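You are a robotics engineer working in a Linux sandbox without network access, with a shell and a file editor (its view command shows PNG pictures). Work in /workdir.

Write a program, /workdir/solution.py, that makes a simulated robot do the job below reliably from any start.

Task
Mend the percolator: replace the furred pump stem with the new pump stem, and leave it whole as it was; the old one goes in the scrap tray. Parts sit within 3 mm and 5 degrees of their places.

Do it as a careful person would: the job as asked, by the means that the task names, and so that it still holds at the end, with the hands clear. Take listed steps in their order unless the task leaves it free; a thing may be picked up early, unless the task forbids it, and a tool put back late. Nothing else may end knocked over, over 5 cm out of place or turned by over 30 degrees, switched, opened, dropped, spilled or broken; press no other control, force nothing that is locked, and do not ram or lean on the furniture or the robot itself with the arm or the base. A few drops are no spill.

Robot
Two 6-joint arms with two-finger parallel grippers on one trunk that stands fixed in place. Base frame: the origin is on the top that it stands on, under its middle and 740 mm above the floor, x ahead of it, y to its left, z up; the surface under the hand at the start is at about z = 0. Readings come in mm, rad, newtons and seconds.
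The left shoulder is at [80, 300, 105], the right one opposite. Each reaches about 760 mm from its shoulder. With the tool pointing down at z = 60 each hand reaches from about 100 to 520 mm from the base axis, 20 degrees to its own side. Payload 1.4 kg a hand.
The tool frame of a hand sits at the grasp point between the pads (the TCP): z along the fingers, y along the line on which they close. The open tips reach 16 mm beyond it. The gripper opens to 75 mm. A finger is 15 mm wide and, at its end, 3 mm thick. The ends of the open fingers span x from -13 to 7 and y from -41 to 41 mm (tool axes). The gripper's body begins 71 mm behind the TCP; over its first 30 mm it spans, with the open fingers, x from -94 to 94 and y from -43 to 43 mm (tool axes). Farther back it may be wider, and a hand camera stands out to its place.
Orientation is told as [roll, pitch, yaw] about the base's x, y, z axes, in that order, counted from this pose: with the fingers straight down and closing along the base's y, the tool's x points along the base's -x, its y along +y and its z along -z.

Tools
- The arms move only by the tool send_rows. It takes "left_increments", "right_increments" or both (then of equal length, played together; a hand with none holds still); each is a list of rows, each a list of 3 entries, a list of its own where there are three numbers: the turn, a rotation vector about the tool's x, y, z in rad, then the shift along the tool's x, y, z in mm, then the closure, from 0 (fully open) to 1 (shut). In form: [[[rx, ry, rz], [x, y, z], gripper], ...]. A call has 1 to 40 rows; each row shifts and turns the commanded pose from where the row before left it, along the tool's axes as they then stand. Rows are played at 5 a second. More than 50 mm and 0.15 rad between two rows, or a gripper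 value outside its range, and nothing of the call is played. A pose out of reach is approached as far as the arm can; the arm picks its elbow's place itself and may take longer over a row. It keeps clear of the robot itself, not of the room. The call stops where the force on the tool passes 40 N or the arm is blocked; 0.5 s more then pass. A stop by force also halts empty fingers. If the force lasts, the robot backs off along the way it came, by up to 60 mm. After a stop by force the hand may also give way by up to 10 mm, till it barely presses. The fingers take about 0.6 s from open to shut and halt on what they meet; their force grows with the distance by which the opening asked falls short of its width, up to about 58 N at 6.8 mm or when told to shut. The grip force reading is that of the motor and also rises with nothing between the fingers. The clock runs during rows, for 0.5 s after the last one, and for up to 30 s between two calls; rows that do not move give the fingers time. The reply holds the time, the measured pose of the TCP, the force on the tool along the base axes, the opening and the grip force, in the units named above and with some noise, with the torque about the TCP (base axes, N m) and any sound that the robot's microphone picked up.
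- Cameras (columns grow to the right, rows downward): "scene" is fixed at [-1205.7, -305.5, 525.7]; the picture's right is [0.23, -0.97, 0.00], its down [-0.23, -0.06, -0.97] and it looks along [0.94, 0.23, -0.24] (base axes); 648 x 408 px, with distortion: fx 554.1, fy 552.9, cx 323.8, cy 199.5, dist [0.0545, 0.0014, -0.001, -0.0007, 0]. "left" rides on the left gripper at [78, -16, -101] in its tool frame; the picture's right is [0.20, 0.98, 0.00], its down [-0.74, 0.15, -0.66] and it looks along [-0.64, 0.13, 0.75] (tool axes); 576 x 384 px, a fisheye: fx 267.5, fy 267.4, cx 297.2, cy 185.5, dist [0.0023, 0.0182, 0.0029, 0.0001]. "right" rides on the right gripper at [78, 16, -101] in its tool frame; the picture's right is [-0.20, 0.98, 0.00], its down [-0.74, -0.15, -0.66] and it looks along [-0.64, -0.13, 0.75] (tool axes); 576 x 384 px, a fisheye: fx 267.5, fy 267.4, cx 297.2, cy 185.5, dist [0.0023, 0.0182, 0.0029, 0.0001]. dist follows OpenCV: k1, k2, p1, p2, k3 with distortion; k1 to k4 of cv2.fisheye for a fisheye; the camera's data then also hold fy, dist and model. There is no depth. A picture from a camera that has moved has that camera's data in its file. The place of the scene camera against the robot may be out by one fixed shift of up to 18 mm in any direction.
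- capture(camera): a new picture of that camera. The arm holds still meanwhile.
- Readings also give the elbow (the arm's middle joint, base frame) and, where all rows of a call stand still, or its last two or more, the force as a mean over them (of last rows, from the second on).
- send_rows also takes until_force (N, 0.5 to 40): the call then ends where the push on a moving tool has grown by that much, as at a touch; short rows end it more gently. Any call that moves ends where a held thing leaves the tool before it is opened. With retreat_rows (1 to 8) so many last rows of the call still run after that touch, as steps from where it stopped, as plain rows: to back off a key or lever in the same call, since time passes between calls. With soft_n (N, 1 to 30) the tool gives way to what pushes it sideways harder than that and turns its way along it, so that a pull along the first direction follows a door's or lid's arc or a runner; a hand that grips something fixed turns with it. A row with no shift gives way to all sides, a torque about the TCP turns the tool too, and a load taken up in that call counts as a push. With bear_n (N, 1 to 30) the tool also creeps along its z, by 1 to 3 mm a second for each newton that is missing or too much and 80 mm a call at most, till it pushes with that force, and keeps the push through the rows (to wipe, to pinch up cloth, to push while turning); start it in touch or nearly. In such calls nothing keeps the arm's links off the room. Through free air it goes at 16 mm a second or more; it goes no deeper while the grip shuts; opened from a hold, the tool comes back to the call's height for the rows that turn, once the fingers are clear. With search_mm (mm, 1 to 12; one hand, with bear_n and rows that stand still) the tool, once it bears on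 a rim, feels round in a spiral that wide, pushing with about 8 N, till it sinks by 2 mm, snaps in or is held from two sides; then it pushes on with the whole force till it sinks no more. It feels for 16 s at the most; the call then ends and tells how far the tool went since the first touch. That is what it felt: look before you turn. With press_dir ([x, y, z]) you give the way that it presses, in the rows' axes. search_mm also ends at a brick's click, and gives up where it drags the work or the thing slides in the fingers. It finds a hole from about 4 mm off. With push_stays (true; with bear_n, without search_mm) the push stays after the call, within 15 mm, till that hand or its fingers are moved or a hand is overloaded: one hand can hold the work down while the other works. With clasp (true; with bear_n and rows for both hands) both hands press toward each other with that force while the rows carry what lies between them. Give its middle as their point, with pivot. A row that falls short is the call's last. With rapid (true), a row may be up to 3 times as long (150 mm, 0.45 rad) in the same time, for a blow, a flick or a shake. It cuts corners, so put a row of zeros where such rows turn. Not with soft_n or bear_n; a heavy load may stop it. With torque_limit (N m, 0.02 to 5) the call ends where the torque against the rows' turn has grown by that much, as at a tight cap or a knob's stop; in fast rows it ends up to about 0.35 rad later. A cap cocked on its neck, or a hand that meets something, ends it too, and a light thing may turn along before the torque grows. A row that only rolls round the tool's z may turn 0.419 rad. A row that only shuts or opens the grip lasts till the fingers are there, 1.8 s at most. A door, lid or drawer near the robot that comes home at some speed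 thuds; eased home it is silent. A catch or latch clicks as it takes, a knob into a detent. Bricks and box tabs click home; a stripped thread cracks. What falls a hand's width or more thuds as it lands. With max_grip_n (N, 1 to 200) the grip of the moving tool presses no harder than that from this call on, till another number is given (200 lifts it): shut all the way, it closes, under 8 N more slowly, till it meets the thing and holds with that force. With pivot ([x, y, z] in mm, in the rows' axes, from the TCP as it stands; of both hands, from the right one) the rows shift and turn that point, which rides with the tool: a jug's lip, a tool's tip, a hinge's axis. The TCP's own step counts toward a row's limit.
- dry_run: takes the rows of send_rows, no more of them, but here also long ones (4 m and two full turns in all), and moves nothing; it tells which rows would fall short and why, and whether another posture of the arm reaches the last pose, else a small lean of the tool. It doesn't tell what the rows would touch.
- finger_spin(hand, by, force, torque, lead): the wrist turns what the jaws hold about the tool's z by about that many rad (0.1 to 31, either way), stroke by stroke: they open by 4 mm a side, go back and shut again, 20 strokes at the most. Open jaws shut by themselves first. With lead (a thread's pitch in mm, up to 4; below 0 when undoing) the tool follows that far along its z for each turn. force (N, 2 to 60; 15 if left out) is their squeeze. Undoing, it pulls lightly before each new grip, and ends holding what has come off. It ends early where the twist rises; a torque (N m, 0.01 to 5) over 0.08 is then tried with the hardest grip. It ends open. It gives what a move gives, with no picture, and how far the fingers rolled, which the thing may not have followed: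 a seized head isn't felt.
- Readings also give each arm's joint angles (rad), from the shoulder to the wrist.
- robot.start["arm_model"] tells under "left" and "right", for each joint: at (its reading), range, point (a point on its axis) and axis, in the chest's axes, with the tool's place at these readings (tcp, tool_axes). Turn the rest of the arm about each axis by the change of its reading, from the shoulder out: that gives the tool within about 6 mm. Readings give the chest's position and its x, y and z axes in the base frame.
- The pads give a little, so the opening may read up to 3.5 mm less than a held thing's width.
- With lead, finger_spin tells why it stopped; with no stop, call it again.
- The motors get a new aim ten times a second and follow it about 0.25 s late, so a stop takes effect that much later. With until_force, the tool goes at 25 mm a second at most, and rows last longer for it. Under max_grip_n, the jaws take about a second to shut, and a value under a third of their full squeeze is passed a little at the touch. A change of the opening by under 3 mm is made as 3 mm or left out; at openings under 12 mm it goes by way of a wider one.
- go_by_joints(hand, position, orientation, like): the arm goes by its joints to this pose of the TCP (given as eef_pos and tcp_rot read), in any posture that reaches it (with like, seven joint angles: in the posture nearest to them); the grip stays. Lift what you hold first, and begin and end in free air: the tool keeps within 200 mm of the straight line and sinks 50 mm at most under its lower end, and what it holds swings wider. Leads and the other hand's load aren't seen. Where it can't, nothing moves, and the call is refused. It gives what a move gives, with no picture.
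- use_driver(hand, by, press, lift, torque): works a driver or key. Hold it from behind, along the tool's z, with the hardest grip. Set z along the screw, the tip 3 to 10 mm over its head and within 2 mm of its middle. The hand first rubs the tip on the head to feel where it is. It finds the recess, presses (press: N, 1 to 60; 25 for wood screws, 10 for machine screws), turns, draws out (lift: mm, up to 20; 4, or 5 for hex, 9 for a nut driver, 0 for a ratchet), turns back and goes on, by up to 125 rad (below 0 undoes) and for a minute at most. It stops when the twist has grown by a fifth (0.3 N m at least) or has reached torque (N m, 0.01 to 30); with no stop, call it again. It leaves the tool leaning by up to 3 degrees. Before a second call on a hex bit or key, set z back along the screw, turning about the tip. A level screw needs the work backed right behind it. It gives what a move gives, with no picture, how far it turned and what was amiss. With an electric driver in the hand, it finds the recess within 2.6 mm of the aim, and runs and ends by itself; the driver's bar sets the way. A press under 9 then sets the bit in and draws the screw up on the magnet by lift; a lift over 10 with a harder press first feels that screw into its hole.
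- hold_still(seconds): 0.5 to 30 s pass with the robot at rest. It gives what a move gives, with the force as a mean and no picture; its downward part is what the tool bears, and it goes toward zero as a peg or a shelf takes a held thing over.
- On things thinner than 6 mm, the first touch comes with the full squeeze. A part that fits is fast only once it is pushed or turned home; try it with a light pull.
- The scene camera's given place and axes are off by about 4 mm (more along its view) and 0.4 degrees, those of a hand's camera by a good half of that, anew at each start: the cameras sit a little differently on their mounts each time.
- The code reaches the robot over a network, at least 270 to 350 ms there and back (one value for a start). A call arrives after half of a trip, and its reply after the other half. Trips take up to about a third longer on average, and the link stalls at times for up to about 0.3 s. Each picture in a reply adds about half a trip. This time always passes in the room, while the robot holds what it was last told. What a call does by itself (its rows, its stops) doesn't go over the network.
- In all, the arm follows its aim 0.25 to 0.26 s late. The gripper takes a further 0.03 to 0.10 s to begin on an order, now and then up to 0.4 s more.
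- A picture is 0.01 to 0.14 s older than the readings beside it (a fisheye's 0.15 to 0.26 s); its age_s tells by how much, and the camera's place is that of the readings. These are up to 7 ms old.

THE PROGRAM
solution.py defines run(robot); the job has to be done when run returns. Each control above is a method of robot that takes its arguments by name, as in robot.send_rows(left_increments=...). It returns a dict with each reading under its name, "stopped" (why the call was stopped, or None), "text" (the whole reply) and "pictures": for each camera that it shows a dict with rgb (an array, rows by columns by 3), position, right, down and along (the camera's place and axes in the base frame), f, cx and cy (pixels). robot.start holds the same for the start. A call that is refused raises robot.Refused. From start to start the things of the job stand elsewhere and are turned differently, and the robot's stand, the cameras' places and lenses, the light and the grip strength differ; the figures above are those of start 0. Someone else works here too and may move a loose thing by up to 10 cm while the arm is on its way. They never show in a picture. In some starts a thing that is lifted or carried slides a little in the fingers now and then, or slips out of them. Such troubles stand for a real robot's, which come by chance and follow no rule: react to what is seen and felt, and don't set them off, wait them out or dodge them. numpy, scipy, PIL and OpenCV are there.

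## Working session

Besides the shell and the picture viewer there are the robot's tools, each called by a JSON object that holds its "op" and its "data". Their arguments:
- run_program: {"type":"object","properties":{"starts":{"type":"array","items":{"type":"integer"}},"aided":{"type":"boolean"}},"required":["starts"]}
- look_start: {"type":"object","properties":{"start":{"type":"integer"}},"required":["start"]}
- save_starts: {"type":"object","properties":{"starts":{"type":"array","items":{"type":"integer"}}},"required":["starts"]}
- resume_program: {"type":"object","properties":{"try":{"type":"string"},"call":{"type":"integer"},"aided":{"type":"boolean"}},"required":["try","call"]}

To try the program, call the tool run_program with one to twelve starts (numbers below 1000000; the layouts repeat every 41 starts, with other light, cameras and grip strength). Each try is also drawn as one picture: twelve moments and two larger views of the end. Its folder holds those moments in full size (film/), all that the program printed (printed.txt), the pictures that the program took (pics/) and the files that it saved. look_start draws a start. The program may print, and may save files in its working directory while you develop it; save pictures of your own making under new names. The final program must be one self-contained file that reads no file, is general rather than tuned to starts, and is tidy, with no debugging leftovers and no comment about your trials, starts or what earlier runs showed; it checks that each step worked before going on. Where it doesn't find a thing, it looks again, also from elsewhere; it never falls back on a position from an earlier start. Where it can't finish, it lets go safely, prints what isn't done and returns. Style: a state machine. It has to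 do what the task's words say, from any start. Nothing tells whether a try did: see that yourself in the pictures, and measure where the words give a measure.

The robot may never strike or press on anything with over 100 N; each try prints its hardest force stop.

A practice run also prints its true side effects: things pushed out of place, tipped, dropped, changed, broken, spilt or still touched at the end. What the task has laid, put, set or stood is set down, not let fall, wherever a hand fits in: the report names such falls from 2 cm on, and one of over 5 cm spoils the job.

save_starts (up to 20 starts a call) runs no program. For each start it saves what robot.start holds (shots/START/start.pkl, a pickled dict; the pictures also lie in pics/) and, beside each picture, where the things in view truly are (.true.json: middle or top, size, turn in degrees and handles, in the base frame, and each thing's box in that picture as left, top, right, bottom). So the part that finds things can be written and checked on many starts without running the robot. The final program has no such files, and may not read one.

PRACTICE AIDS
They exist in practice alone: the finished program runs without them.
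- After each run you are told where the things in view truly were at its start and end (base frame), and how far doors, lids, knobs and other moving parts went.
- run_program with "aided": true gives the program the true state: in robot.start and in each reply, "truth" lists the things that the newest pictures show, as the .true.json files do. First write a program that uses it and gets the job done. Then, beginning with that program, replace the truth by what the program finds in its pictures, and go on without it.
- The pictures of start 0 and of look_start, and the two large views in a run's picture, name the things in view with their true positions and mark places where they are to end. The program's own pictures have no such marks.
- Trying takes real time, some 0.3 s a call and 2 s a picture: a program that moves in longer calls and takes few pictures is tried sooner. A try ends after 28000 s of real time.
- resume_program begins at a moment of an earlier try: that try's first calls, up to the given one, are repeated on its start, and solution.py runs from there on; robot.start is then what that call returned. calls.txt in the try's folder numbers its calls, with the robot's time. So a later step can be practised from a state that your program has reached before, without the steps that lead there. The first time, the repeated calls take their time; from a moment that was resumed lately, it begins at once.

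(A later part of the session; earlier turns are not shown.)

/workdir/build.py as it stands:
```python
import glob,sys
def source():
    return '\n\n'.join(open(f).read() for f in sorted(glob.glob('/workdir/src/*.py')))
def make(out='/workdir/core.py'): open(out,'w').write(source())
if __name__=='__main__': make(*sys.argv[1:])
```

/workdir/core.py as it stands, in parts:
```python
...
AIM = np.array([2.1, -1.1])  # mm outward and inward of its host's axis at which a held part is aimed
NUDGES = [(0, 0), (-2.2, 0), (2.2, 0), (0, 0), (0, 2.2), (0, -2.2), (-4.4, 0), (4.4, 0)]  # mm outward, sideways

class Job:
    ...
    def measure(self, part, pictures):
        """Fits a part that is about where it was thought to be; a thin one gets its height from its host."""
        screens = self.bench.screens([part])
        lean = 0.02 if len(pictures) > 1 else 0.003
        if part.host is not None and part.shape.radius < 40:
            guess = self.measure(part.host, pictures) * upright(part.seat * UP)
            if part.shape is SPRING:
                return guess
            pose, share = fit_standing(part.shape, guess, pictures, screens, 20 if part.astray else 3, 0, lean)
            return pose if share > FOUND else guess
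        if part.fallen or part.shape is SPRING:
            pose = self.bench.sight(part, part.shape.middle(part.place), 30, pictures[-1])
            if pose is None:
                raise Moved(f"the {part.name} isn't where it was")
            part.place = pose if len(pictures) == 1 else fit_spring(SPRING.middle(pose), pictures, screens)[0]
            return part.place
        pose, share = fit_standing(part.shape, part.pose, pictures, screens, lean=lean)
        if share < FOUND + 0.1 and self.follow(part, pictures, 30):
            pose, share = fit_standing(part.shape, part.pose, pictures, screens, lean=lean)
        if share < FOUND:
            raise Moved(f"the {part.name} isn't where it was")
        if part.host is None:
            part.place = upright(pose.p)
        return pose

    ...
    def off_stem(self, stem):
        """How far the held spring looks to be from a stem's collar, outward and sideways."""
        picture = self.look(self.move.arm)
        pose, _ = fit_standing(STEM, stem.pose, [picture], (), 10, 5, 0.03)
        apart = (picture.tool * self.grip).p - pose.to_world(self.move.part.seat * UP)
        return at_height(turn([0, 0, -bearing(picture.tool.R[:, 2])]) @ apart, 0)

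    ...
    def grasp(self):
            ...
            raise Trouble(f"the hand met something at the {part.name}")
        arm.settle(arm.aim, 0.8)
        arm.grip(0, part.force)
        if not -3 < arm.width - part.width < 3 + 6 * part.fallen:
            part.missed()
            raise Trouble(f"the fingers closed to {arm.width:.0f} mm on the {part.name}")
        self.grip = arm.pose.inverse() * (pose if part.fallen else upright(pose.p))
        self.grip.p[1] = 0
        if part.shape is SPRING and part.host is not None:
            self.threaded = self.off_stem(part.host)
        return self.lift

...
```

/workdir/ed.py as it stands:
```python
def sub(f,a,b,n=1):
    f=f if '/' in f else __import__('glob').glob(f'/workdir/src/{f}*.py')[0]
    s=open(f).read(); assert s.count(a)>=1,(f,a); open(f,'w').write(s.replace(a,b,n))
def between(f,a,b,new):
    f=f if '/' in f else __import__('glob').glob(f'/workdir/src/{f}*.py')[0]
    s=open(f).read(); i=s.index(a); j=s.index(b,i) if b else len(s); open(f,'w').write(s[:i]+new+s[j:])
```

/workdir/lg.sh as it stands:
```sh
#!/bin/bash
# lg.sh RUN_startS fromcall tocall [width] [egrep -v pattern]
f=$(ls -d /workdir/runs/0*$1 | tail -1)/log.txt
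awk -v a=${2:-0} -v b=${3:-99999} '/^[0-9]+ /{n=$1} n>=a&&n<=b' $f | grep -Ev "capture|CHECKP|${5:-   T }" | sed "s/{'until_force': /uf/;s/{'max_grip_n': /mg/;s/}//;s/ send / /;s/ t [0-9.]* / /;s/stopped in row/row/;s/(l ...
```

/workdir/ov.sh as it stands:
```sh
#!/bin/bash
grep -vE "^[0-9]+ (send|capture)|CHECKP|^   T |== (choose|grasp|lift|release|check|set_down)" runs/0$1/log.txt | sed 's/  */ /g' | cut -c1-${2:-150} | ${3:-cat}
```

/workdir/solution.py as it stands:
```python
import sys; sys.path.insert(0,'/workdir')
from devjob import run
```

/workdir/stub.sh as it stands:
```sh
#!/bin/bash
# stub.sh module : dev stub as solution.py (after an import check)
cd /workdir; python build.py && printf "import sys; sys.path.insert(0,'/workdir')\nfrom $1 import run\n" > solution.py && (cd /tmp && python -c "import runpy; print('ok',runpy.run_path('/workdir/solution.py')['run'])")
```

```bash
cd /workdir && ./ov.sh 38_start18 170 | head -150
```

```text
== approach call 185 left spring -> [369.3 321.4 0. ] pitch 35 -35 swings [-32.1 -90. ]
 sight spring reach 130 [333.6 280. 5.4] yaw -35 lean 90 | true ([338.0, 278.0, 7.0], 90)
 sight spring reach 30 [331.1 280.8 6.6] yaw -23 lean 90 | true ([338.0, 278.0, 7.0], 90)
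 feel short 24.0
 sight spring reach 130 [367.1 315.5 7.5] yaw -83 lean 0 | true ([373.0, 316.0, 8.0], 0)
== approach call 206 left spring -> new stem pitch 35 swings [0. 0.]
 sight spring reach 130 [366.8 315.5 7.9] yaw -37 lean 0 | true ([373.0, 316.0, 8.0], 0)
 sight spring reach 30 [367.5 315.1 5.3] yaw -141 lean 0 | true ([373.0, 316.0, 8.0], 0)
 fit_spri SPRING [367.8 315.2 -3. ] lean [-0. -0.] q 0.64 err [-5.2 -0.8 -3. ] tilt 0
== align call 221
 fit_stan STEM [196.6 -85.3 -0.2] lean [0.5 1. ] q 0.85 err [-1.4 0.7 -0.2] tilt 0
== seat call 225
 REL spring out -1.9 side -0.9 pitch 35 nudge 0
 feel short 90.6
== align call 233
 fit_stan STEM [196.7 -86.5 -1.1] lean [0.5 0.7] q 0.84 err [-1.3 -0.5 -1.1] tilt 0
== seat call 237
 REL spring out -3.5 side -0.6 pitch 35 nudge 1
 feel short 92.0
== align call 246
 fit_stan STEM [196.3 -85.8 -0.3] lean [0.3 0.9] q 0.87 err [-1.7 0.2 -0.3] tilt 0
== seat call 250
 REL spring out -2.5 side 0.4 pitch 35 nudge 2
 feel short 90.9
== align call 260
 fit_stan STEM [196.7 -86.9 -0.9] lean [0.6 0.8] q 0.87 err [-1.3 -0.9 -0.9] tilt 0
== seat call 264
 REL spring out -3.6 side -0.2 pitch 35 nudge 3
 feel short 91.6
== align call 274
 fit_stan STEM [196.6 -85.6 0.1] lean [0.4 1.1] q 0.86 err [-1.4 0.4 0.1] tilt 0
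== seat call 278
 REL spring out -1.4 side 0.4 pitch 35 nudge 4
 feel short 90.5
== align call 288
 fit_stan STEM [196.8 -86. -0.4] lean [0.4 1. ] q 0.84 err [-1.2 0. -0.4] tilt 0
== seat call 292
 REL spring out -2.1 side 0.5 pitch 35 nudge 5
 feel short 91.3
== align call 299
 fit_stan STEM [196.7 -86. -0.1] lean [0.3 1.1] q 0.86 err [-1.3 1. -0.1] tilt 0
== seat call 303
 REL spring out -0.9 side 0.2 pitch 35 nudge 6
 feel short 8.9
 fit_stan STEM [198.9 -86.8 0.6] lean [0.8 0.3] q 0.93 err [-2.1 1.2 0.6] tilt 0
 OFF new stem [-2.6 0.9 0. ]
== align call 313
 fit_stan STEM [199.6 -87.1 -0.4] lean [0.4 1. ] q 0.85 err [-1.4 0.9 -0.4] tilt 0
== seat call 317
 REL spring out -1.8 side -0.3 pitch 35 nudge 7
 fit_stan STEM [198.7 -83.8 1.2] lean [ 0.5 -0.5] q 0.85 err [-2.3 1.2 1.2] tilt 0
 OFF new stem [15. 2.6 0. ]
!! seat Trouble("the spring doesn't go on")
== recover call 328
 feel short 19.4
 sight spring reach 130 [328.1 356.2 7.9] yaw -46 lean 0 | true ([335.0, 357.0, 8.0], 0)
== approach call 337 left spring -> new stem pitch 35 swings [ 0. -15.]
 sight spring reach 130 [330. 356.7 7.8] yaw 158 lean 0 | true ([335.0, 357.0, 8.0], 0)
 sight spring reach 30 [329.4 354.2 6.7] yaw -6 lean 0 | true ([335.0, 357.0, 8.0], 0)
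 fit_spri SPRING [331.9 355.9 -2.9] lean [ 0. -0.] q 0.68 err [-3.1 -1.1 -2.9] tilt 0
== align call 352
 fit_stan STEM [199.5 -85.8 -0.6] lean [0.7 1. ] q 0.88 err [-1.5 -0.8 -0.6] tilt 0
== seat call 356
 REL spring out -2.6 side -0.5 pitch 35 nudge 0
 feel short 90.7
== align call 367
 fit_stan STEM [198.9 -84.8 0.6] lean [0.7 1.3] q 0.88 err [-2.1 0.2 0.6] tilt 0
== seat call 371
 REL spring out -1.2 side 0.4 pitch 35 nudge 1
 feel short 7.5
 fit_stan STEM [203.6 -87.1 1. ] lean [0.8 0.2] q 0.90 err [-2.4 0.9 1. ] tilt 0
 OFF new stem [-1.8 0.4 0. ]
== align call 382
 fit_stan STEM [204.4 -88.5 -0.1] lean [0.7 1. ] q 0.88 err [-1.6 -0.5 -0.1] tilt 0
== seat call 386
 REL spring out -2.7 side -0.6 pitch 35 nudge 2
 feel short 7.8
 fit_stan STEM [206.5 -88.3 0.5] lean [0.8 0.5] q 0.90 err [-2.5 -0.3 0.5] tilt 0
 OFF new stem [10.7 3. 0. ]
 search_s STEM [209.5 -89.7 -0.4] lean [0. 0.] q 0.84 err [-2.5 -1.7 -0.4] tilt 0
END 403 778.8
```

```bash
cd /workdir && cat > e_tmp.py <<'E'
from ed import *
sub('60','NUDGES = [(0, 0), (-2.2, 0), (2.2, 0), (0, 0), (0, 2.2), (0, -2.2), (-4.4, 0), (4.4, 0)]','NUDGES = [(0, 0), (-2.2, 0), (2.2, 0), (-4.4, 0), (4.4, 0), (0, 2.2), (0, -2.2), (0, 0)]')
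sub('60','''        if part.shape is SPRING and part.host is not None:
            self.threaded = self.off_stem(part.host)
''','''        if part.shape is SPRING:
            self.threaded = np.zeros(3) if part.host is None else self.off_stem(part.host)
''')
E
python e_tmp.py && echo '{"ck":"runs/038_start18/ck_206.pkl","stop":2}' > conf.json && ./stub.sh devjob
```

```text
ok <function run at 0x7f4b0d00b1a0>
```

{"op": "resume_program", "data": {"try": "038_start18", "call": 206, "aided": true}}

```text
start 18: the program ran to its end; ended at 581 s after 68 calls; force stops 0; side effects: none; picture: runs/039_start18/film.png
truly, at the start (base frame, mm): percolator pot middle [312.0, 83.0, 63.0], turned -102.0 degrees; new pump stem middle [198.0, -86.0, 69.0], turned -137.0 degrees; percolator lid middle [314.0, 89.0, 143.0], turned -102.0 degrees; perc scrap top [400.0, -300.0, 4.0], turned -90.0 degrees; scrap tray middle [400.0, -300.0, 14.0], turned -90.0 degrees; percolator leaflet middle [579.0, 174.0, 133.0], turned -86.0 degrees; coffee can middle [720.0, -500.0, 70.0], turned -100.0 degrees
truly, at the end (base frame, mm): percolator pot middle [308.0, 85.0, 63.0], turned -101.0 degrees; new pump stem middle [310.0, 91.0, 73.0], turned -110.0 degrees; basket spring middle [311.0, 92.0, 67.0], turned 158.0 degrees; grounds basket middle [315.0, -122.0, 20.0], turned -125.0 degrees; furred pump stem middle [103.0, -80.0, 69.0], turned -145.0 degrees; perc scrap top [400.0, -300.0, 4.0], turned -90.0 degrees; percolator leaflet middle [579.0, 174.0, 133.0], turned -86.0 degrees; scrap tray middle [400.0, -300.0, 14.0], turned -90.0 degrees
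Not done: the basket isn't seated on the new stem; the spreader plate isn't seated on the new stem; the lid isn't seated on the pot; the furred stem isn't in the scrap tray
```

```bash
cd /workdir && echo '{}' > conf.json && python build.py solution.py && python -c "import runpy; print(runpy.run_path('/workdir/solution.py')['run'])" && cp solution.py good_039.py && wc solution.py
```

```text
<function run at 0x7fbe9861eca0>
  2209  13279 112441 solution.py
```

{"op": "run_program", "data": {"starts": [76,74,60,54,66,68,41,42,43,44,45,46]}}

```text
start 76: the program ran to its end; ended at 859 s after 400 calls; force stops 0; side effects: none; picture: runs/040_start76/film.png
truly, at the start (base frame, mm): percolator pot middle [275.0, 100.0, 63.0], turned -60.0 degrees; perc scrap top [400.0, -200.0, 4.0], turned -90.0 degrees; scrap tray middle [400.0, -200.0, 14.0], turned -90.0 degrees; percolator leaflet middle [584.0, 247.0, 133.0], turned -99.0 degrees; coffee can middle [720.0, -400.0, 70.0], turned -100.0 degrees
truly, at the end (base frame, mm): percolator pot middle [291.0, 85.0, 63.0], turned -62.0 degrees; new pump stem middle [290.0, 90.0, 73.0], turned 126.0 degrees; spreader plate middle [290.0, 90.0, 122.0], turned -65.0 degrees; percolator lid middle [288.0, 90.0, 143.0], turned -60.0 degrees; furred pump stem middle [409.0, -199.0, 73.0], turned -130.0 degrees; perc scrap top [400.0, -200.0, 4.0], turned -90.0 degrees; scrap tray middle [400.0, -200.0, 14.0], turned -90.0 degrees
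The percolator is mended.

start 74: the program ran to its end; ended at 407 s after 178 calls; force stops 0; side effects: none; picture: runs/040_start74/film.png
truly, at the start (base frame, mm): percolator pot middle [298.0, 106.0, 63.0], turned -105.0 degrees; new pump stem middle [115.0, -55.0, 69.0], turned 58.0 degrees; percolator lid middle [299.0, 112.0, 143.0], turned -105.0 degrees; perc scrap top [350.0, -150.0, 4.0], turned -90.0 degrees; percolator leaflet middle [552.0, 299.0, 133.0], turned -100.0 degrees; scrap tray middle [350.0, -150.0, 14.0], turned -90.0 degrees; coffee can middle [670.0, -350.0, 70.0], turned -100.0 degrees
truly, at the end (base frame, mm): percolator pot middle [297.0, 107.0, 63.0], turned -105.0 degrees; new pump stem middle [114.0, -56.0, 69.0], turned 58.0 degrees; basket spring middle [201.0, 147.0, 7.0], turned 125.0 degrees; grounds basket middle [264.0, 623.0, 20.0], turned -8.0 degrees; spreader plate middle [397.0, 479.0, 8.0], turned -39.0 degrees; percolator lid middle [259.0, 490.0, 24.0], turned -23.0 degrees; furred pump stem middle [338.0, 318.0, 69.0], turned -63.0 degrees; perc scrap top [350.0, -150.0, 4.0], turned -90.0 degrees; scrap tray middle [350.0, -150.0, 14.0], turned -90.0 degrees; percolator leaflet middle [552.0, 299.0, 133.0], turned -100.0 degrees
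set_down: the basket isn't in the hand
align: something slipped from the left hand
grasp: the spring isn't where it was
approach: the left arm has no clear way
approach: the left arm has no clear way
approach: the left arm has no clear way
approach: the left arm has no clear way
approach: the left arm has no clear way
approach: the left arm has no clear way
finish: the left arm has no clear way
finish: the left arm has no clear way
Not done: the spring isn't seated on the new stem; the new stem isn't seated on the pot; the basket isn't seated on the new stem; the spreader plate isn't seated on the new stem; the lid isn't seated on the pot; the furred stem isn't in the scrap tray

start 60: the program ran to its end; ended at 669 s after 311 calls; force stops 0; side effects: none; picture: runs/040_start60/film.png
truly, at the start (base frame, mm): percolator pot middle [354.0, 175.0, 63.0], turned -76.0 degrees; new pump stem middle [81.0, 116.0, 69.0], turned 46.0 degrees; spreader plate middle [352.0, 181.0, 122.0], turned -76.0 degrees; percolator lid middle [352.0, 181.0, 143.0], turned -76.0 degrees; furred pump stem middle [352.0, 181.0, 73.0], turned -76.0 degrees; perc scrap top [350.0, -150.0, 4.0], turned -90.0 degrees; scrap tray middle [350.0, -150.0, 14.0], turned -90.0 degrees; percolator leaflet middle [607.0, 135.0, 133.0], turned -100.0 degrees; coffee can middle [670.0, -350.0, 70.0], turned -100.0 degrees
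truly, at the end (base frame, mm): percolator pot middle [356.0, 175.0, 63.0], turned -75.0 degrees; new pump stem middle [356.0, 181.0, 73.0], turned 119.0 degrees; spreader plate middle [356.0, 181.0, 122.0], turned -77.0 degrees; percolator lid middle [354.0, 181.0, 143.0], turned -74.0 degrees; furred pump stem middle [354.0, -151.0, 73.0], turned -151.0 degrees; perc scrap top [350.0, -150.0, 4.0], turned -90.0 degrees
The percolator is mended.

start 54: the program ran to its end; ended at 750 s after 329 calls; force stops 0; side effects: none; picture: runs/040_start54/film.png
truly, at the start (base frame, mm): percolator pot middle [179.0, 152.0, 63.0], turned -99.0 degrees; new pump stem middle [66.0, -160.0, 69.0], turned -2.0 degrees; percolator lid middle [180.0, 157.0, 143.0], turned -99.0 degrees; perc scrap top [300.0, -200.0, 4.0], turned -90.0 degrees; scrap tray middle [300.0, -200.0, 14.0], turned -90.0 degrees; percolator leaflet middle [474.0, 204.0, 133.0], turned -92.0 degrees; coffee can middle [620.0, -400.0, 70.0], turned -100.0 degrees
truly, at the end (base frame, mm): percolator pot middle [180.0, 151.0, 63.0], turned -99.0 degrees; new pump stem middle [182.0, 157.0, 73.0], turned -46.0 degrees; spreader plate middle [183.0, 157.0, 122.0], turned -98.0 degrees; percolator lid middle [181.0, 157.0, 143.0], turned -96.0 degrees; furred pump stem middle [307.0, -196.0, 73.0], turned -152.0 degrees; perc scrap top [300.0, -200.0, 4.0], turned -90.0 degrees; scrap tray middle [300.0, -200.0, 14.0], turned -90.0 degrees; percolator leaflet middle [474.0, 204.0, 133.0], turned -92.0 degrees; coffee can middle [620.0, -400.0, 70.0], turned -100.0 degrees
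The percolator is mended.

start 66: the program ran to its end; ended at 1051 s after 451 calls; force stops 0; side effects: none; picture: runs/040_start66/film.png
truly, at the start (base frame, mm): percolator pot middle [342.0, 122.0, 63.0], turned -151.0 degrees; new pump stem middle [267.0, -113.0, 69.0], turned 12.0 degrees; spreader plate middle [348.0, 125.0, 122.0], turned -151.0 degrees; percolator lid middle [348.0, 125.0, 143.0], turned -151.0 degrees; perc scrap top [400.0, -200.0, 4.0], turned -90.0 degrees; scrap tray middle [400.0, -200.0, 14.0], turned -90.0 degrees; percolator leaflet middle [669.0, 133.0, 133.0], turned -96.0 degrees; coffee can middle [720.0, -400.0, 70.0], turned -100.0 degrees
truly, at the end (base frame, mm): percolator pot middle [343.0, 123.0, 63.0], turned -152.0 degrees; percolator lid middle [348.0, 126.0, 143.0], turned -141.0 degrees; furred pump stem middle [401.0, -198.0, 73.0], turned -175.0 degrees; perc scrap top [400.0, -200.0, 4.0], turned -90.0 degrees; scrap tray middle [400.0, -200.0, 14.0], turned -90.0 degrees
grasp: the lid isn't where it was
seek: the lid isn't to be found
grasp: the lid isn't where it was
The percolator is mended.

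start 68: the program ran to its end; ended at 843 s after 357 calls; force stops 0; side effects: none; picture: runs/040_start68/film.png
truly, at the start (base frame, mm): percolator pot middle [337.0, 159.0, 63.0], turned -32.0 degrees; new pump stem middle [249.0, -129.0, 69.0], turned 171.0 degrees; spreader plate middle [332.0, 162.0, 122.0], turned -32.0 degrees; percolator lid middle [332.0, 162.0, 143.0], turned -32.0 degrees; furred pump stem middle [332.0, 162.0, 73.0], turned -32.0 degrees; perc scrap top [400.0, -200.0, 4.0], turned -90.0 degrees; scrap tray middle [400.0, -200.0, 14.0], turned -90.0 degrees; percolator leaflet middle [612.0, 183.0, 133.0], turned -79.0 degrees; coffee can middle [720.0, -400.0, 70.0], turned -100.0 degrees
truly, at the end (base frame, mm): percolator pot middle [345.0, 175.0, 63.0], turned -41.0 degrees; new pump stem middle [342.0, 179.0, 73.0], turned -144.0 degrees; spreader plate middle [343.0, 179.0, 122.0], turned -41.0 degrees; percolator lid middle [340.0, 179.0, 143.0], turned -43.0 degrees; furred pump stem middle [405.0, -199.0, 73.0], turned -106.0 degrees; perc scrap top [400.0, -200.0, 4.0], turned -90.0 degrees; scrap tray middle [400.0, -200.0, 14.0], turned -90.0 degrees
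grasp: the lid isn't where it was
grasp: the lid isn't where it was
seek: the lid isn't to be found
The percolator is mended.

start 41: the program ran to its end; ended at 662 s after 333 calls; force stops 0; side effects: none; picture: runs/040_start41/film.png
truly, at the start (base frame, mm): percolator pot middle [403.0, 161.0, 63.0], turned -125.0 degrees; new pump stem middle [148.0, 42.0, 69.0], turned -76.0 degrees; spreader plate middle [406.0, 166.0, 122.0], turned -125.0 degrees; percolator lid middle [406.0, 166.0, 143.0], turned -125.0 degrees; furred pump stem middle [406.0, 166.0, 73.0], turned -125.0 degrees; perc scrap top [212.0, -141.0, 4.0], turned -135.0 degrees; coffee can middle [297.0, -509.0, 70.0], turned -145.0 degrees; scrap tray middle [212.0, -141.0, 14.0], turned -135.0 degrees; percolator leaflet middle [580.0, -101.0, 133.0], turned -141.0 degrees
truly, at the end (base frame, mm): percolator pot middle [405.0, 164.0, 63.0], turned -121.0 degrees; spreader plate middle [409.0, 169.0, 122.0], turned -133.0 degrees; percolator lid middle [408.0, 169.0, 143.0], turned -122.0 degrees; furred pump stem middle [213.0, -143.0, 73.0], turned -176.0 degrees; perc scrap top [212.0, -141.0, 4.0], turned -135.0 degrees; coffee can middle [297.0, -509.0, 70.0], turned -145.0 degrees; scrap tray middle [212.0, -141.0, 14.0], turned -135.0 degrees
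The percolator is mended.

start 42: the program ran to its end; ended at 622 s after 272 calls; force stops 0; side effects: none; picture: runs/040_start42/film.png
truly, at the start (base frame, mm): percolator pot middle [376.0, 170.0, 63.0], turned -85.0 degrees; new pump stem middle [196.0, 8.0, 69.0], turned -50.0 degrees; spreader plate middle [376.0, 175.0, 122.0], turned -85.0 degrees; percolator lid middle [376.0, 175.0, 143.0], turned -85.0 degrees; furred pump stem middle [376.0, 175.0, 73.0], turned -85.0 degrees; perc scrap top [400.0, -200.0, 4.0], turned -90.0 degrees; scrap tray middle [400.0, -200.0, 14.0], turned -90.0 degrees; percolator leaflet middle [634.0, 63.0, 133.0], turned -91.0 degrees; coffee can middle [720.0, -400.0, 70.0], turned -100.0 degrees
truly, at the end (base frame, mm): percolator pot middle [375.0, 171.0, 63.0], turned -86.0 degrees; new pump stem middle [375.0, 177.0, 73.0], turned -6.0 degrees; spreader plate middle [376.0, 177.0, 122.0], turned -90.0 degrees; percolator lid middle [374.0, 177.0, 143.0], turned -86.0 degrees; furred pump stem middle [411.0, -199.0, 73.0], turned -155.0 degrees; perc scrap top [400.0, -200.0, 4.0], turned -90.0 degrees; scrap tray middle [400.0, -200.0, 14.0], turned -90.0 degrees
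The percolator is mended.

start 43: the program ran to its end; ended at 672 s after 294 calls; force stops 0; side effects: none; picture: runs/040_start43/film.png
truly, at the start (base frame, mm): percolator pot middle [288.0, 59.0, 63.0], turned -61.0 degrees; new pump stem middle [74.0, -111.0, 69.0], turned 42.0 degrees; percolator lid middle [285.0, 65.0, 143.0], turned -61.0 degrees; perc scrap top [367.0, -269.0, 4.0], turned 36.0 degrees; scrap tray middle [367.0, -269.0, 14.0], turned 36.0 degrees; percolator leaflet middle [620.0, -65.0, 133.0], turned -97.0 degrees; coffee can middle [720.0, -500.0, 70.0], turned -100.0 degrees
truly, at the end (base frame, mm): percolator pot middle [286.0, 59.0, 63.0], turned -62.0 degrees; percolator lid middle [283.0, 64.0, 143.0], turned -62.0 degrees; furred pump stem middle [367.0, -271.0, 73.0], turned -76.0 degrees; perc scrap top [367.0, -269.0, 4.0], turned 36.0 degrees; scrap tray middle [367.0, -269.0, 14.0], turned 36.0 degrees
The percolator is mended.

start 44: the program ran to its end; ended at 1177 s after 450 calls; force stops 0; side effects: none; picture: runs/040_start44/film.png
truly, at the start (base frame, mm): percolator pot middle [314.0, 126.0, 63.0], turned -46.0 degrees; new pump stem middle [395.0, -69.0, 69.0], turned -128.0 degrees; percolator lid middle [309.0, 130.0, 143.0], turned -46.0 degrees; perc scrap top [311.0, -226.0, 4.0], turned -179.0 degrees; scrap tray middle [311.0, -226.0, 14.0], turned -179.0 degrees; coffee can middle [670.0, -450.0, 70.0], turned -100.0 degrees; percolator leaflet middle [637.0, 30.0, 133.0], turned -94.0 degrees
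truly, at the end (base frame, mm): percolator pot middle [313.0, 129.0, 63.0], turned -48.0 degrees; grounds basket middle [310.0, 133.0, 95.0], turned -55.0 degrees; spreader plate middle [333.0, 287.0, 8.0], turned 87.0 degrees; percolator lid middle [258.0, 492.0, 24.0], turned 29.0 degrees; furred pump stem middle [207.0, -54.0, 69.0], turned -81.0 degrees; perc scrap top [311.0, -226.0, 4.0], turned -179.0 degrees; scrap tray middle [311.0, -226.0, 14.0], turned -179.0 degrees
set_down: something slipped from the left hand
align: something slipped from the left hand
seek: the left arm didn't get through
seek: the spreader plate isn't to be found
seek: the spreader plate isn't to be found
seek: the spreader plate isn't to be found
Not done: the spreader plate isn't seated on the new stem; the lid isn't seated on the pot; the furred stem isn't in the scrap tray

start 45: the program ran to its end; ended at 652 s after 303 calls; force stops 0; side effects: none; picture: runs/040_start45/film.png
truly, at the start (base frame, mm): percolator pot middle [281.0, 106.0, 63.0], turned -29.0 degrees; new pump stem middle [242.0, -50.0, 69.0], turned -68.0 degrees; perc scrap top [400.0, -200.0, 4.0], turned -90.0 degrees; scrap tray middle [400.0, -200.0, 14.0], turned -90.0 degrees; percolator leaflet middle [619.0, 173.0, 133.0], turned -98.0 degrees; coffee can middle [720.0, -400.0, 70.0], turned -100.0 degrees
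truly, at the end (base frame, mm): percolator pot middle [293.0, 131.0, 63.0], turned -45.0 degrees; furred pump stem middle [404.0, -195.0, 73.0], turned -65.0 degrees; perc scrap top [400.0, -200.0, 4.0], turned -90.0 degrees; scrap tray middle [400.0, -200.0, 14.0], turned -90.0 degrees
The percolator is mended.

start 46: the program ran to its end; ended at 707 s after 330 calls; force stops 0; side effects: none; picture: runs/040_start46/film.png
truly, at the start (base frame, mm): percolator pot middle [429.0, 186.0, 63.0], turned -97.0 degrees; new pump stem middle [269.0, 100.0, 69.0], turned 21.0 degrees; spreader plate middle [430.0, 192.0, 122.0], turned -97.0 degrees; percolator lid middle [430.0, 192.0, 143.0], turned -97.0 degrees; furred pump stem middle [430.0, 192.0, 73.0], turned -97.0 degrees; perc scrap top [212.0, -141.0, 4.0], turned -135.0 degrees; coffee can middle [297.0, -509.0, 70.0], turned -145.0 degrees; scrap tray middle [212.0, -141.0, 14.0], turned -135.0 degrees; percolator leaflet middle [622.0, -99.0, 133.0], turned -124.0 degrees
truly, at the end (base frame, mm): percolator pot middle [429.0, 187.0, 63.0], turned -96.0 degrees; percolator lid middle [429.0, 193.0, 143.0], turned -93.0 degrees; furred pump stem middle [213.0, -150.0, 73.0], turned -158.0 degrees; perc scrap top [212.0, -141.0, 4.0], turned -135.0 degrees; coffee can middle [297.0, -509.0, 70.0], turned -145.0 degrees; scrap tray middle [212.0, -141.0, 14.0], turned -135.0 degrees
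lift: something slipped from the right hand
The percolator is mended.
```

View /workdir/runs/040_start74/film.png

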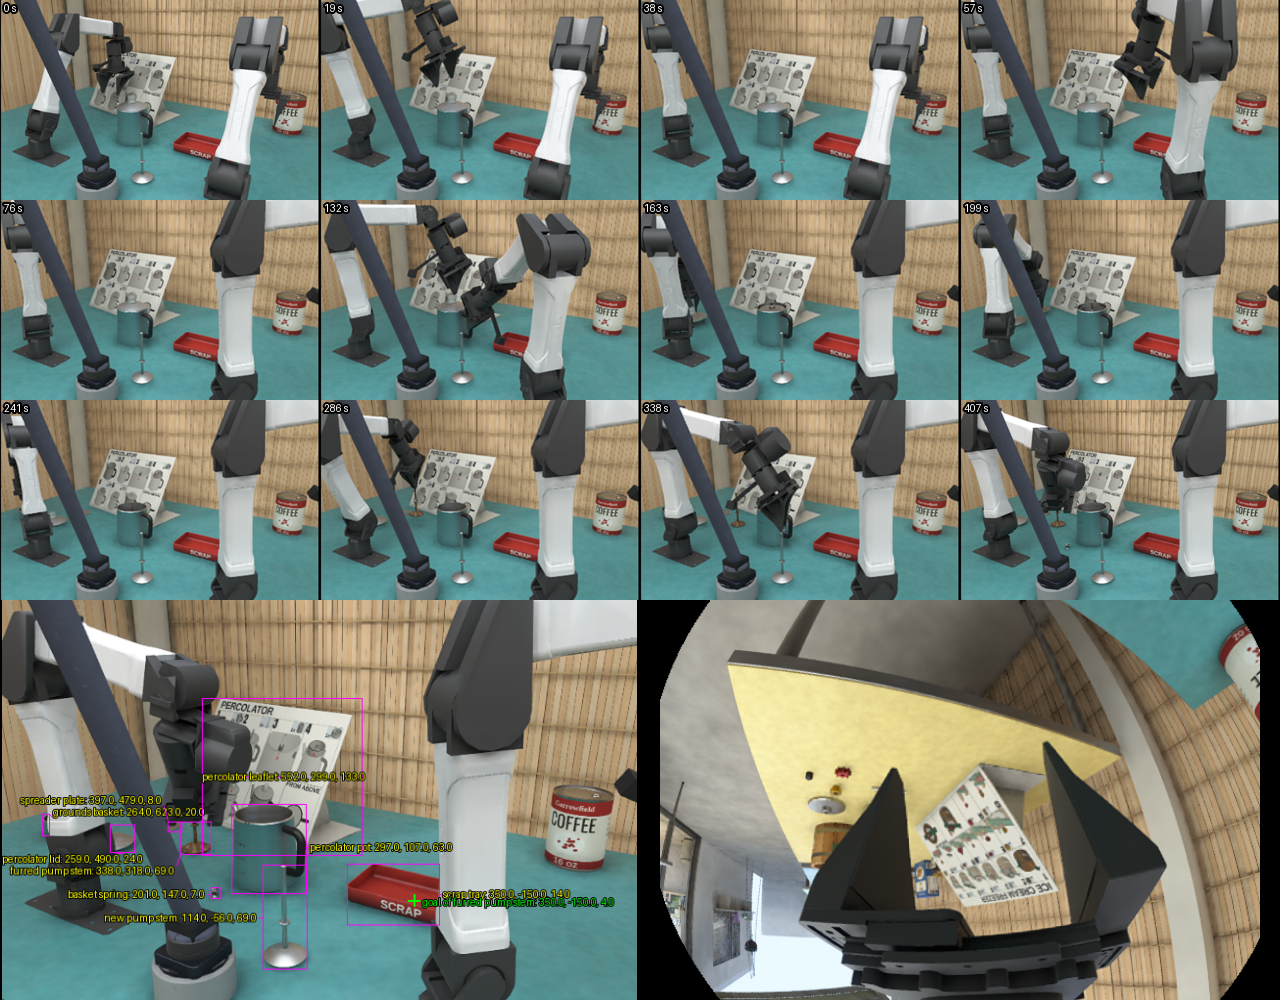

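```bash
cd /workdir && ls runs/040_start74 && ls runs/040_start74/pics | wc -l && tail -5 runs/040_start74/calls.txt | cut -c1-200; cat harness.py | head -80
```

```text
calls.txt
film
film.png
pics
printed.txt
solution.py
118
174 390.4 s capture
175 394.8 s send_rows
176 399.8 s send_rows
177 400.1 s capture
178 406.6 s send_rows
"""dev only: logging wrapper, picture dumps, checkpoints"""
import pickle,copyreg,os,time,numpy as np,json
import core
from core import *
np.set_printoptions(suppress=True,linewidth=200,precision=1)
def _state(self):
    return {k:v for k,v in self.__dict__.items() if k not in('tones','slopes','hues','edges')}
Picture.__getstate__=_state
class Wrap:
    def __init__(s,robot): s.bind(robot); s.n=0; s.last=0; s.T={}; s.t=0; s.upd(robot.start)
    def bind(s,robot): s.r=robot; s.start=robot.start; s.Refused=robot.Refused; s.f=open('log.txt','a',buffering=1)
    def __getstate__(s): return {'n':s.n,'T':s.T,'t':s.t,'last':s.last}
    def __setstate__(s,d): s.__dict__.update(d)
    def log(s,*a): print(*a,file=s.f)
    def upd(s,r):
        for t in r.get('truth') or []: s.T[t['name']]=t
    def truth(s,key):
        t=[t for n,t in s.T.items() if key in n][0]
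        return t
    def base(s,key):
        t=s.truth(key); return np.array([t['centre'][0],t['centre'][1],t['foot_top_z'][0]])
    def pt(s):
        s.log('   T',' | '.join('%s %s %s t%s'%(n.split()[0][:5]+n.split()[-1][:4],t['centre'][:2],t['foot_top_z'],t['tilt']) for n,t in s.T.items() if 'centre' in t and not any(k in n for k in('leaflet','can'))))
    def call(s,name,**kw):
        r=getattr(s.r,name)(**kw); s.n+=1; s.upd(r)
        if name in('capture',): s.log(s.n,'capture',kw['camera']); return r
        if name=='dry_run': s.log(s.n,'dry',r['text'][:300].replace('\n',' / ')); return r
        extra=[l for l in r['text'].split('\n') if not l.startswith(('left_','right_','chest','time_s','stops so far','left joints','right joints'))]
        s.t=r['time_s']
        for h in('left','right'):
            if h+'_increments' in kw or kw.get('hand')==h:
                s.log(s.n,name[:4],h[0],len(kw.get(h+'_increments',[])),{k:v for k,v in kw.items() if 'incr' not in k} or '','t',r['time_s'],r[h+'_eef_pos'],'F',r[h+'_contact_force'],'w',r[h+'_width'],r[h+'_grip_force'],*[e.replace('the force on the tool changed by as much as was asked; the commanded pose now lies on the row\'s line, as far along as the tool got','TOUCH')[:200] for e in extra])
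        return r
    def __getattr__(s,name):
        if name in('send_rows','capture','dry_run','hold_still','go_by_joints'): return lambda **kw: s.call(name,**kw)
def dump(p,name):
    d=_state(p).copy(); a=d.pop('arm'); d['side']=a.side; d['width']=a.width; d['T']=dict(a.robot.T); d['usable']=cv2.imencode('.png',d['usable'].astype(np.uint8))[1]; d['rgb']=cv2.imencode('.png',d['rgb'])[1]
    os.makedirs('p',exist_ok=True); pickle.dump(d,open(f'p/{name}.pkl','wb'))
def load(path):
    d=pickle.load(open(path,'rb')); p=Picture.__new__(Picture); p.__dict__.update(d)
    if p.rgb.ndim<3: p.rgb=cv2.imdecode(p.rgb,-1); p.usable=cv2.imdecode(p.usable,-1)
    p.usable=p.usable.astype(np.float32); return p
def save(W,obj,name): pickle.dump((W,obj),open(f'ck_{name}.pkl','wb')); W.log('CHECKPOINT',name,'call',W.n)
def restore(robot,path):
    W,obj=pickle.load(open(path,'rb')); W.bind(robot); return W,obj
```

```bash
cd /workdir && echo '{}' > conf.json && ./stub.sh devjob
```

```text
ok <function run at 0x7f79806431a0>
```

{"op": "run_program", "data": {"starts": [74,44,66,68], "aided": true}}

```text
start 74: the program ran to its end; ended at 1236 s after 578 calls; force stops 0; side effects: none; picture: runs/041_start74/film.png
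truly, at the start (base frame, mm): percolator pot middle [298.0, 106.0, 63.0], turned -105.0 degrees; new pump stem middle [115.0, -55.0, 69.0], turned 58.0 degrees; percolator lid middle [299.0, 112.0, 143.0], turned -105.0 degrees; perc scrap top [350.0, -150.0, 4.0], turned -90.0 degrees; percolator leaflet middle [552.0, 299.0, 133.0], turned -100.0 degrees; scrap tray middle [350.0, -150.0, 14.0], turned -90.0 degrees; coffee can middle [670.0, -350.0, 70.0], turned -100.0 degrees
truly, at the end (base frame, mm): percolator pot middle [326.0, 110.0, 63.0], turned -105.0 degrees; new pump stem middle [329.0, 115.0, 73.0], turned 99.0 degrees; spreader plate middle [328.0, 116.0, 122.0], turned -104.0 degrees; percolator lid middle [327.0, 116.0, 143.0], turned -96.0 degrees; furred pump stem middle [349.0, -157.0, 73.0], turned -128.0 degrees; perc scrap top [350.0, -150.0, 4.0], turned -90.0 degrees; percolator leaflet middle [552.0, 299.0, 133.0], turned -100.0 degrees
set_down: something slipped from the left hand
grasp: the lid isn't where it was
check: the lid isn't to be seen
reach_handle: the lid isn't to be seen
set_down: something slipped from the left hand
The percolator is mended.

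start 44: the program ran to its end; ended at 759 s after 369 calls; force stops 0; side effects: none; picture: runs/041_start44/film.png
truly, at the start (base frame, mm): percolator pot middle [314.0, 126.0, 63.0], turned -46.0 degrees; new pump stem middle [395.0, -69.0, 69.0], turned -128.0 degrees; percolator lid middle [309.0, 130.0, 143.0], turned -46.0 degrees; perc scrap top [311.0, -226.0, 4.0], turned -179.0 degrees; scrap tray middle [311.0, -226.0, 14.0], turned -179.0 degrees; coffee can middle [670.0, -450.0, 70.0], turned -100.0 degrees; percolator leaflet middle [637.0, 30.0, 133.0], turned -94.0 degrees
truly, at the end (base frame, mm): percolator pot middle [315.0, 130.0, 63.0], turned -49.0 degrees; new pump stem middle [313.0, 134.0, 73.0], turned -114.0 degrees; spreader plate middle [313.0, 134.0, 122.0], turned -56.0 degrees; percolator lid middle [311.0, 134.0, 143.0], turned -74.0 degrees; furred pump stem middle [317.0, -226.0, 73.0], turned -126.0 degrees; perc scrap top [311.0, -226.0, 4.0], turned -179.0 degrees; scrap tray middle [311.0, -226.0, 14.0], turned -179.0 degrees
align: something slipped from the left hand
The percolator is mended.

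start 66: the program ran to its end; ended at 439 s after 168 calls; force stops 0; side effects: none; picture: runs/041_start66/film.png
truly, at the start (base frame, mm): percolator pot middle [342.0, 122.0, 63.0], turned -151.0 degrees; new pump stem middle [267.0, -113.0, 69.0], turned 12.0 degrees; spreader plate middle [348.0, 125.0, 122.0], turned -151.0 degrees; percolator lid middle [348.0, 125.0, 143.0], turned -151.0 degrees; perc scrap top [400.0, -200.0, 4.0], turned -90.0 degrees; scrap tray middle [400.0, -200.0, 14.0], turned -90.0 degrees; percolator leaflet middle [669.0, 133.0, 133.0], turned -96.0 degrees; coffee can middle [720.0, -400.0, 70.0], turned -100.0 degrees
truly, at the end (base frame, mm): percolator pot middle [342.0, 122.0, 63.0], turned -151.0 degrees; basket spring middle [248.0, 249.0, 8.0], turned -132.0 degrees; grounds basket middle [255.0, 633.0, 20.0], turned -55.0 degrees; spreader plate middle [403.0, 482.0, 8.0], turned -86.0 degrees; percolator lid middle [261.0, 493.0, 24.0], turned -75.0 degrees; furred pump stem middle [442.0, 275.0, 69.0], turned -123.0 degrees; perc scrap top [400.0, -200.0, 4.0], turned -90.0 degrees; percolator leaflet middle [669.0, 133.0, 133.0], turned -96.0 degrees; scrap tray middle [400.0, -200.0, 14.0], turned -90.0 degrees
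align: something slipped from the left hand
grasp: the spring isn't as it looked
approach: the left arm has no clear way
approach: the left arm has no clear way
approach: the left arm has no clear way
approach: the left arm has no clear way
approach: the left arm has no clear way
approach: the left arm has no clear way
approach: the left arm has no clear way
approach: the left arm has no clear way
approach: the left arm has no clear way
approach: the left arm has no clear way
approach: the left arm has no clear way
approach: the left arm has no clear way
finish: the left arm has no clear way
finish: the left arm has no clear way
finish: the left arm has no clear way
Not done: the spring isn't seated on the new stem; the new stem isn't seated on the pot; the basket isn't seated on the new stem; the spreader plate isn't seated on the new stem; the lid isn't seated on the pot; the furred stem isn't in the scrap tray

start 68: the program ran to its end; ended at 602 s after 286 calls; force stops 0; side effects: none; picture: runs/041_start68/film.png
truly, at the start (base frame, mm): percolator pot middle [337.0, 159.0, 63.0], turned -32.0 degrees; new pump stem middle [249.0, -129.0, 69.0], turned 171.0 degrees; spreader plate middle [332.0, 162.0, 122.0], turned -32.0 degrees; percolator lid middle [332.0, 162.0, 143.0], turned -32.0 degrees; furred pump stem middle [332.0, 162.0, 73.0], turned -32.0 degrees; perc scrap top [400.0, -200.0, 4.0], turned -90.0 degrees; scrap tray middle [400.0, -200.0, 14.0], turned -90.0 degrees; percolator leaflet middle [612.0, 183.0, 133.0], turned -79.0 degrees; coffee can middle [720.0, -400.0, 70.0], turned -100.0 degrees
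truly, at the end (base frame, mm): percolator pot middle [341.0, 170.0, 63.0], turned -36.0 degrees; new pump stem middle [337.0, 172.0, 73.0], turned -147.0 degrees; spreader plate middle [338.0, 173.0, 122.0], turned -49.0 degrees; percolator lid middle [336.0, 173.0, 143.0], turned -37.0 degrees; furred pump stem middle [404.0, -198.0, 73.0], turned -98.0 degrees; perc scrap top [400.0, -200.0, 4.0], turned -90.0 degrees; scrap tray middle [400.0, -200.0, 14.0], turned -90.0 degrees
The percolator is mended.
```

```bash
cd /workdir && ./ov.sh 41_start66 190 | tail -52 | head -30; ./lg.sh 41_start66 150 170 200 | head -50
```

```text
!! approach Hemmed('the left arm has no clear way')
== recover call 158
== approach call 158 left spring -> new stem pitch 35 swings [-30. 0.]
!! approach Hemmed('the left arm has no clear way')
== recover call 158
 feel short 55.5
== approach call 159 right spring -> new stem pitch 35 swings [0. 0.]
!! approach Hemmed('the left arm has no clear way')
== recover call 159
== approach call 159 left spring -> new stem pitch 35 swings [-45. 0.]
!! approach Hemmed('the left arm has no clear way')
== recover call 159
 feel short 54.7
== approach call 160 left spring -> new stem pitch 35 swings [45. 0.]
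!! approach Hemmed('the left arm has no clear way')
== recover call 160
 feel short 54.4
== approach call 161 right spring -> new stem pitch 35 swings [-15. 0.]
!! approach Hemmed('the left arm has no clear way')
== recover call 161
== approach call 161 left spring -> new stem pitch 35 swings [-60. 0.]
!! approach Hemmed('the left arm has no clear way')
== recover call 161
 feel short 54.4
== approach call 162 left spring -> new stem pitch 35 swings [60. 0.]
!! approach Hemmed('the left arm has no clear way')
== recover call 162
 feel short 54.0
== approach call 163 left spring -> new stem pitch 35 swings [-30. 0.]
!! approach Hemmed('the left arm has no clear way')
   sight spring reach 30 [248.7 247.2   7.2] yaw 62 lean 90 | true ([248.0,249.0,8.0],0)
== choose call 150
== approach call 150 left spring -> [143.5 -34.9   0. ] pitch -35 35 swings [ 79.7 -90. ]
151 r 40  [357.4,-446.8,214.4] F [-0.5,0.4,-0.6] w 74.8 0.0
152 r 11  [240.3,-537.2,220.7] F [-0.2,1.3,-1.2] w 74.8 0.2
153 l 22  [213.9,273.3,181.0] F [1.1,0.4,0.4] w 75.0 0.1
   sight spring reach 130 [245.8 248.3   8.2] yaw -141 lean 0 | true ([248.0,249.0,8.0],0)
== grasp call 154
155 l 2  [213.1,273.8,179.8] F [-0.3,-0.6,0.3] w 35.8 0.1
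156 l 17  [260.7,253.7,53.4] F [-1.2,-0.5,0.1] w 35.8 0.0
   sight spring reach 30 [240.6 247.8   6.4] yaw -104 lean 0 | true ([248.0,249.0,8.0],0)
!!  grasp Moved("the spring isn't as it looked")
== recover call 157
158 l 13 uf10 [261.5,252.6,124.0] F [-0.2,-0.4,-0.1] w 35.8 0.0 left hand out of reach,approached as far as the arm can: row 8 (row 8: joint 4 at its end (1 is at the shoulder); short by 7.0 mm and 0.
   feel short 56.4
== choose call 158
== approach call 158 right spring -> new stem pitch 35  swings [0. 0.]
!!  approach Hemmed('the left arm has no clear way')
== recover call 158
== choose call 158
== approach call 158 right spring -> new stem pitch 35  swings [-15.   0.]
!!  approach Hemmed('the left arm has no clear way')
== recover call 158
== choose call 158
== approach call 158 left spring -> new stem pitch 35  swings [-30.   0.]
!!  approach Hemmed('the left arm has no clear way')
== recover call 158
159 l 6 uf10 [261.9,252.3,124.9] F [0.1,0.2,-1.4] w 74.9 0.0 left hand out of reach,approached as far as the arm can: row 1 (row 1: joint 4 at its end (1 is at the shoulder); short by 9.0 mm and 0.0 r
   feel short 55.5
== choose call 159
== approach call 159 right spring -> new stem pitch 35  swings [0. 0.]
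!!  approach Hemmed('the left arm has no clear way')
== recover call 159
== choose call 159
== approach call 159 left spring -> new stem pitch 35  swings [-45.   0.]
!!  approach Hemmed('the left arm has no clear way')
== recover call 159
160 l 6 uf10 [261.7,251.9,125.7] F [0.3,-0.3,0.1] w 74.9 0.0 left hand out of reach,approached as far as the arm can: row 1 (row 1: joint 4 at its end (1 is at the shoulder); short by 8.0 mm and 0.0 r
   feel short 54.7
== choose call 160
== approach call 160 left spring -> new stem pitch 35  swings [45.  0.]
!!  approach Hemmed('the left arm has no clear way')
== recover call 160
161 l 6 uf10 [261.6,251.4,126.0] F [0.3,0.1,-0.7] w 74.9 0.1 left hand out of reach,approached as far as the arm can: row 1 (row 1: joint 4 at its end (1 is at the shoulder); short by 8.0 mm and 0.0 r
   feel short 54.4
== choose call 161
== approach call 161 right spring -> new stem pitch 35  swings [-15.   0.]
!!  approach Hemmed('the left arm has no clear way')
== recover call 161
== choose call 161
```

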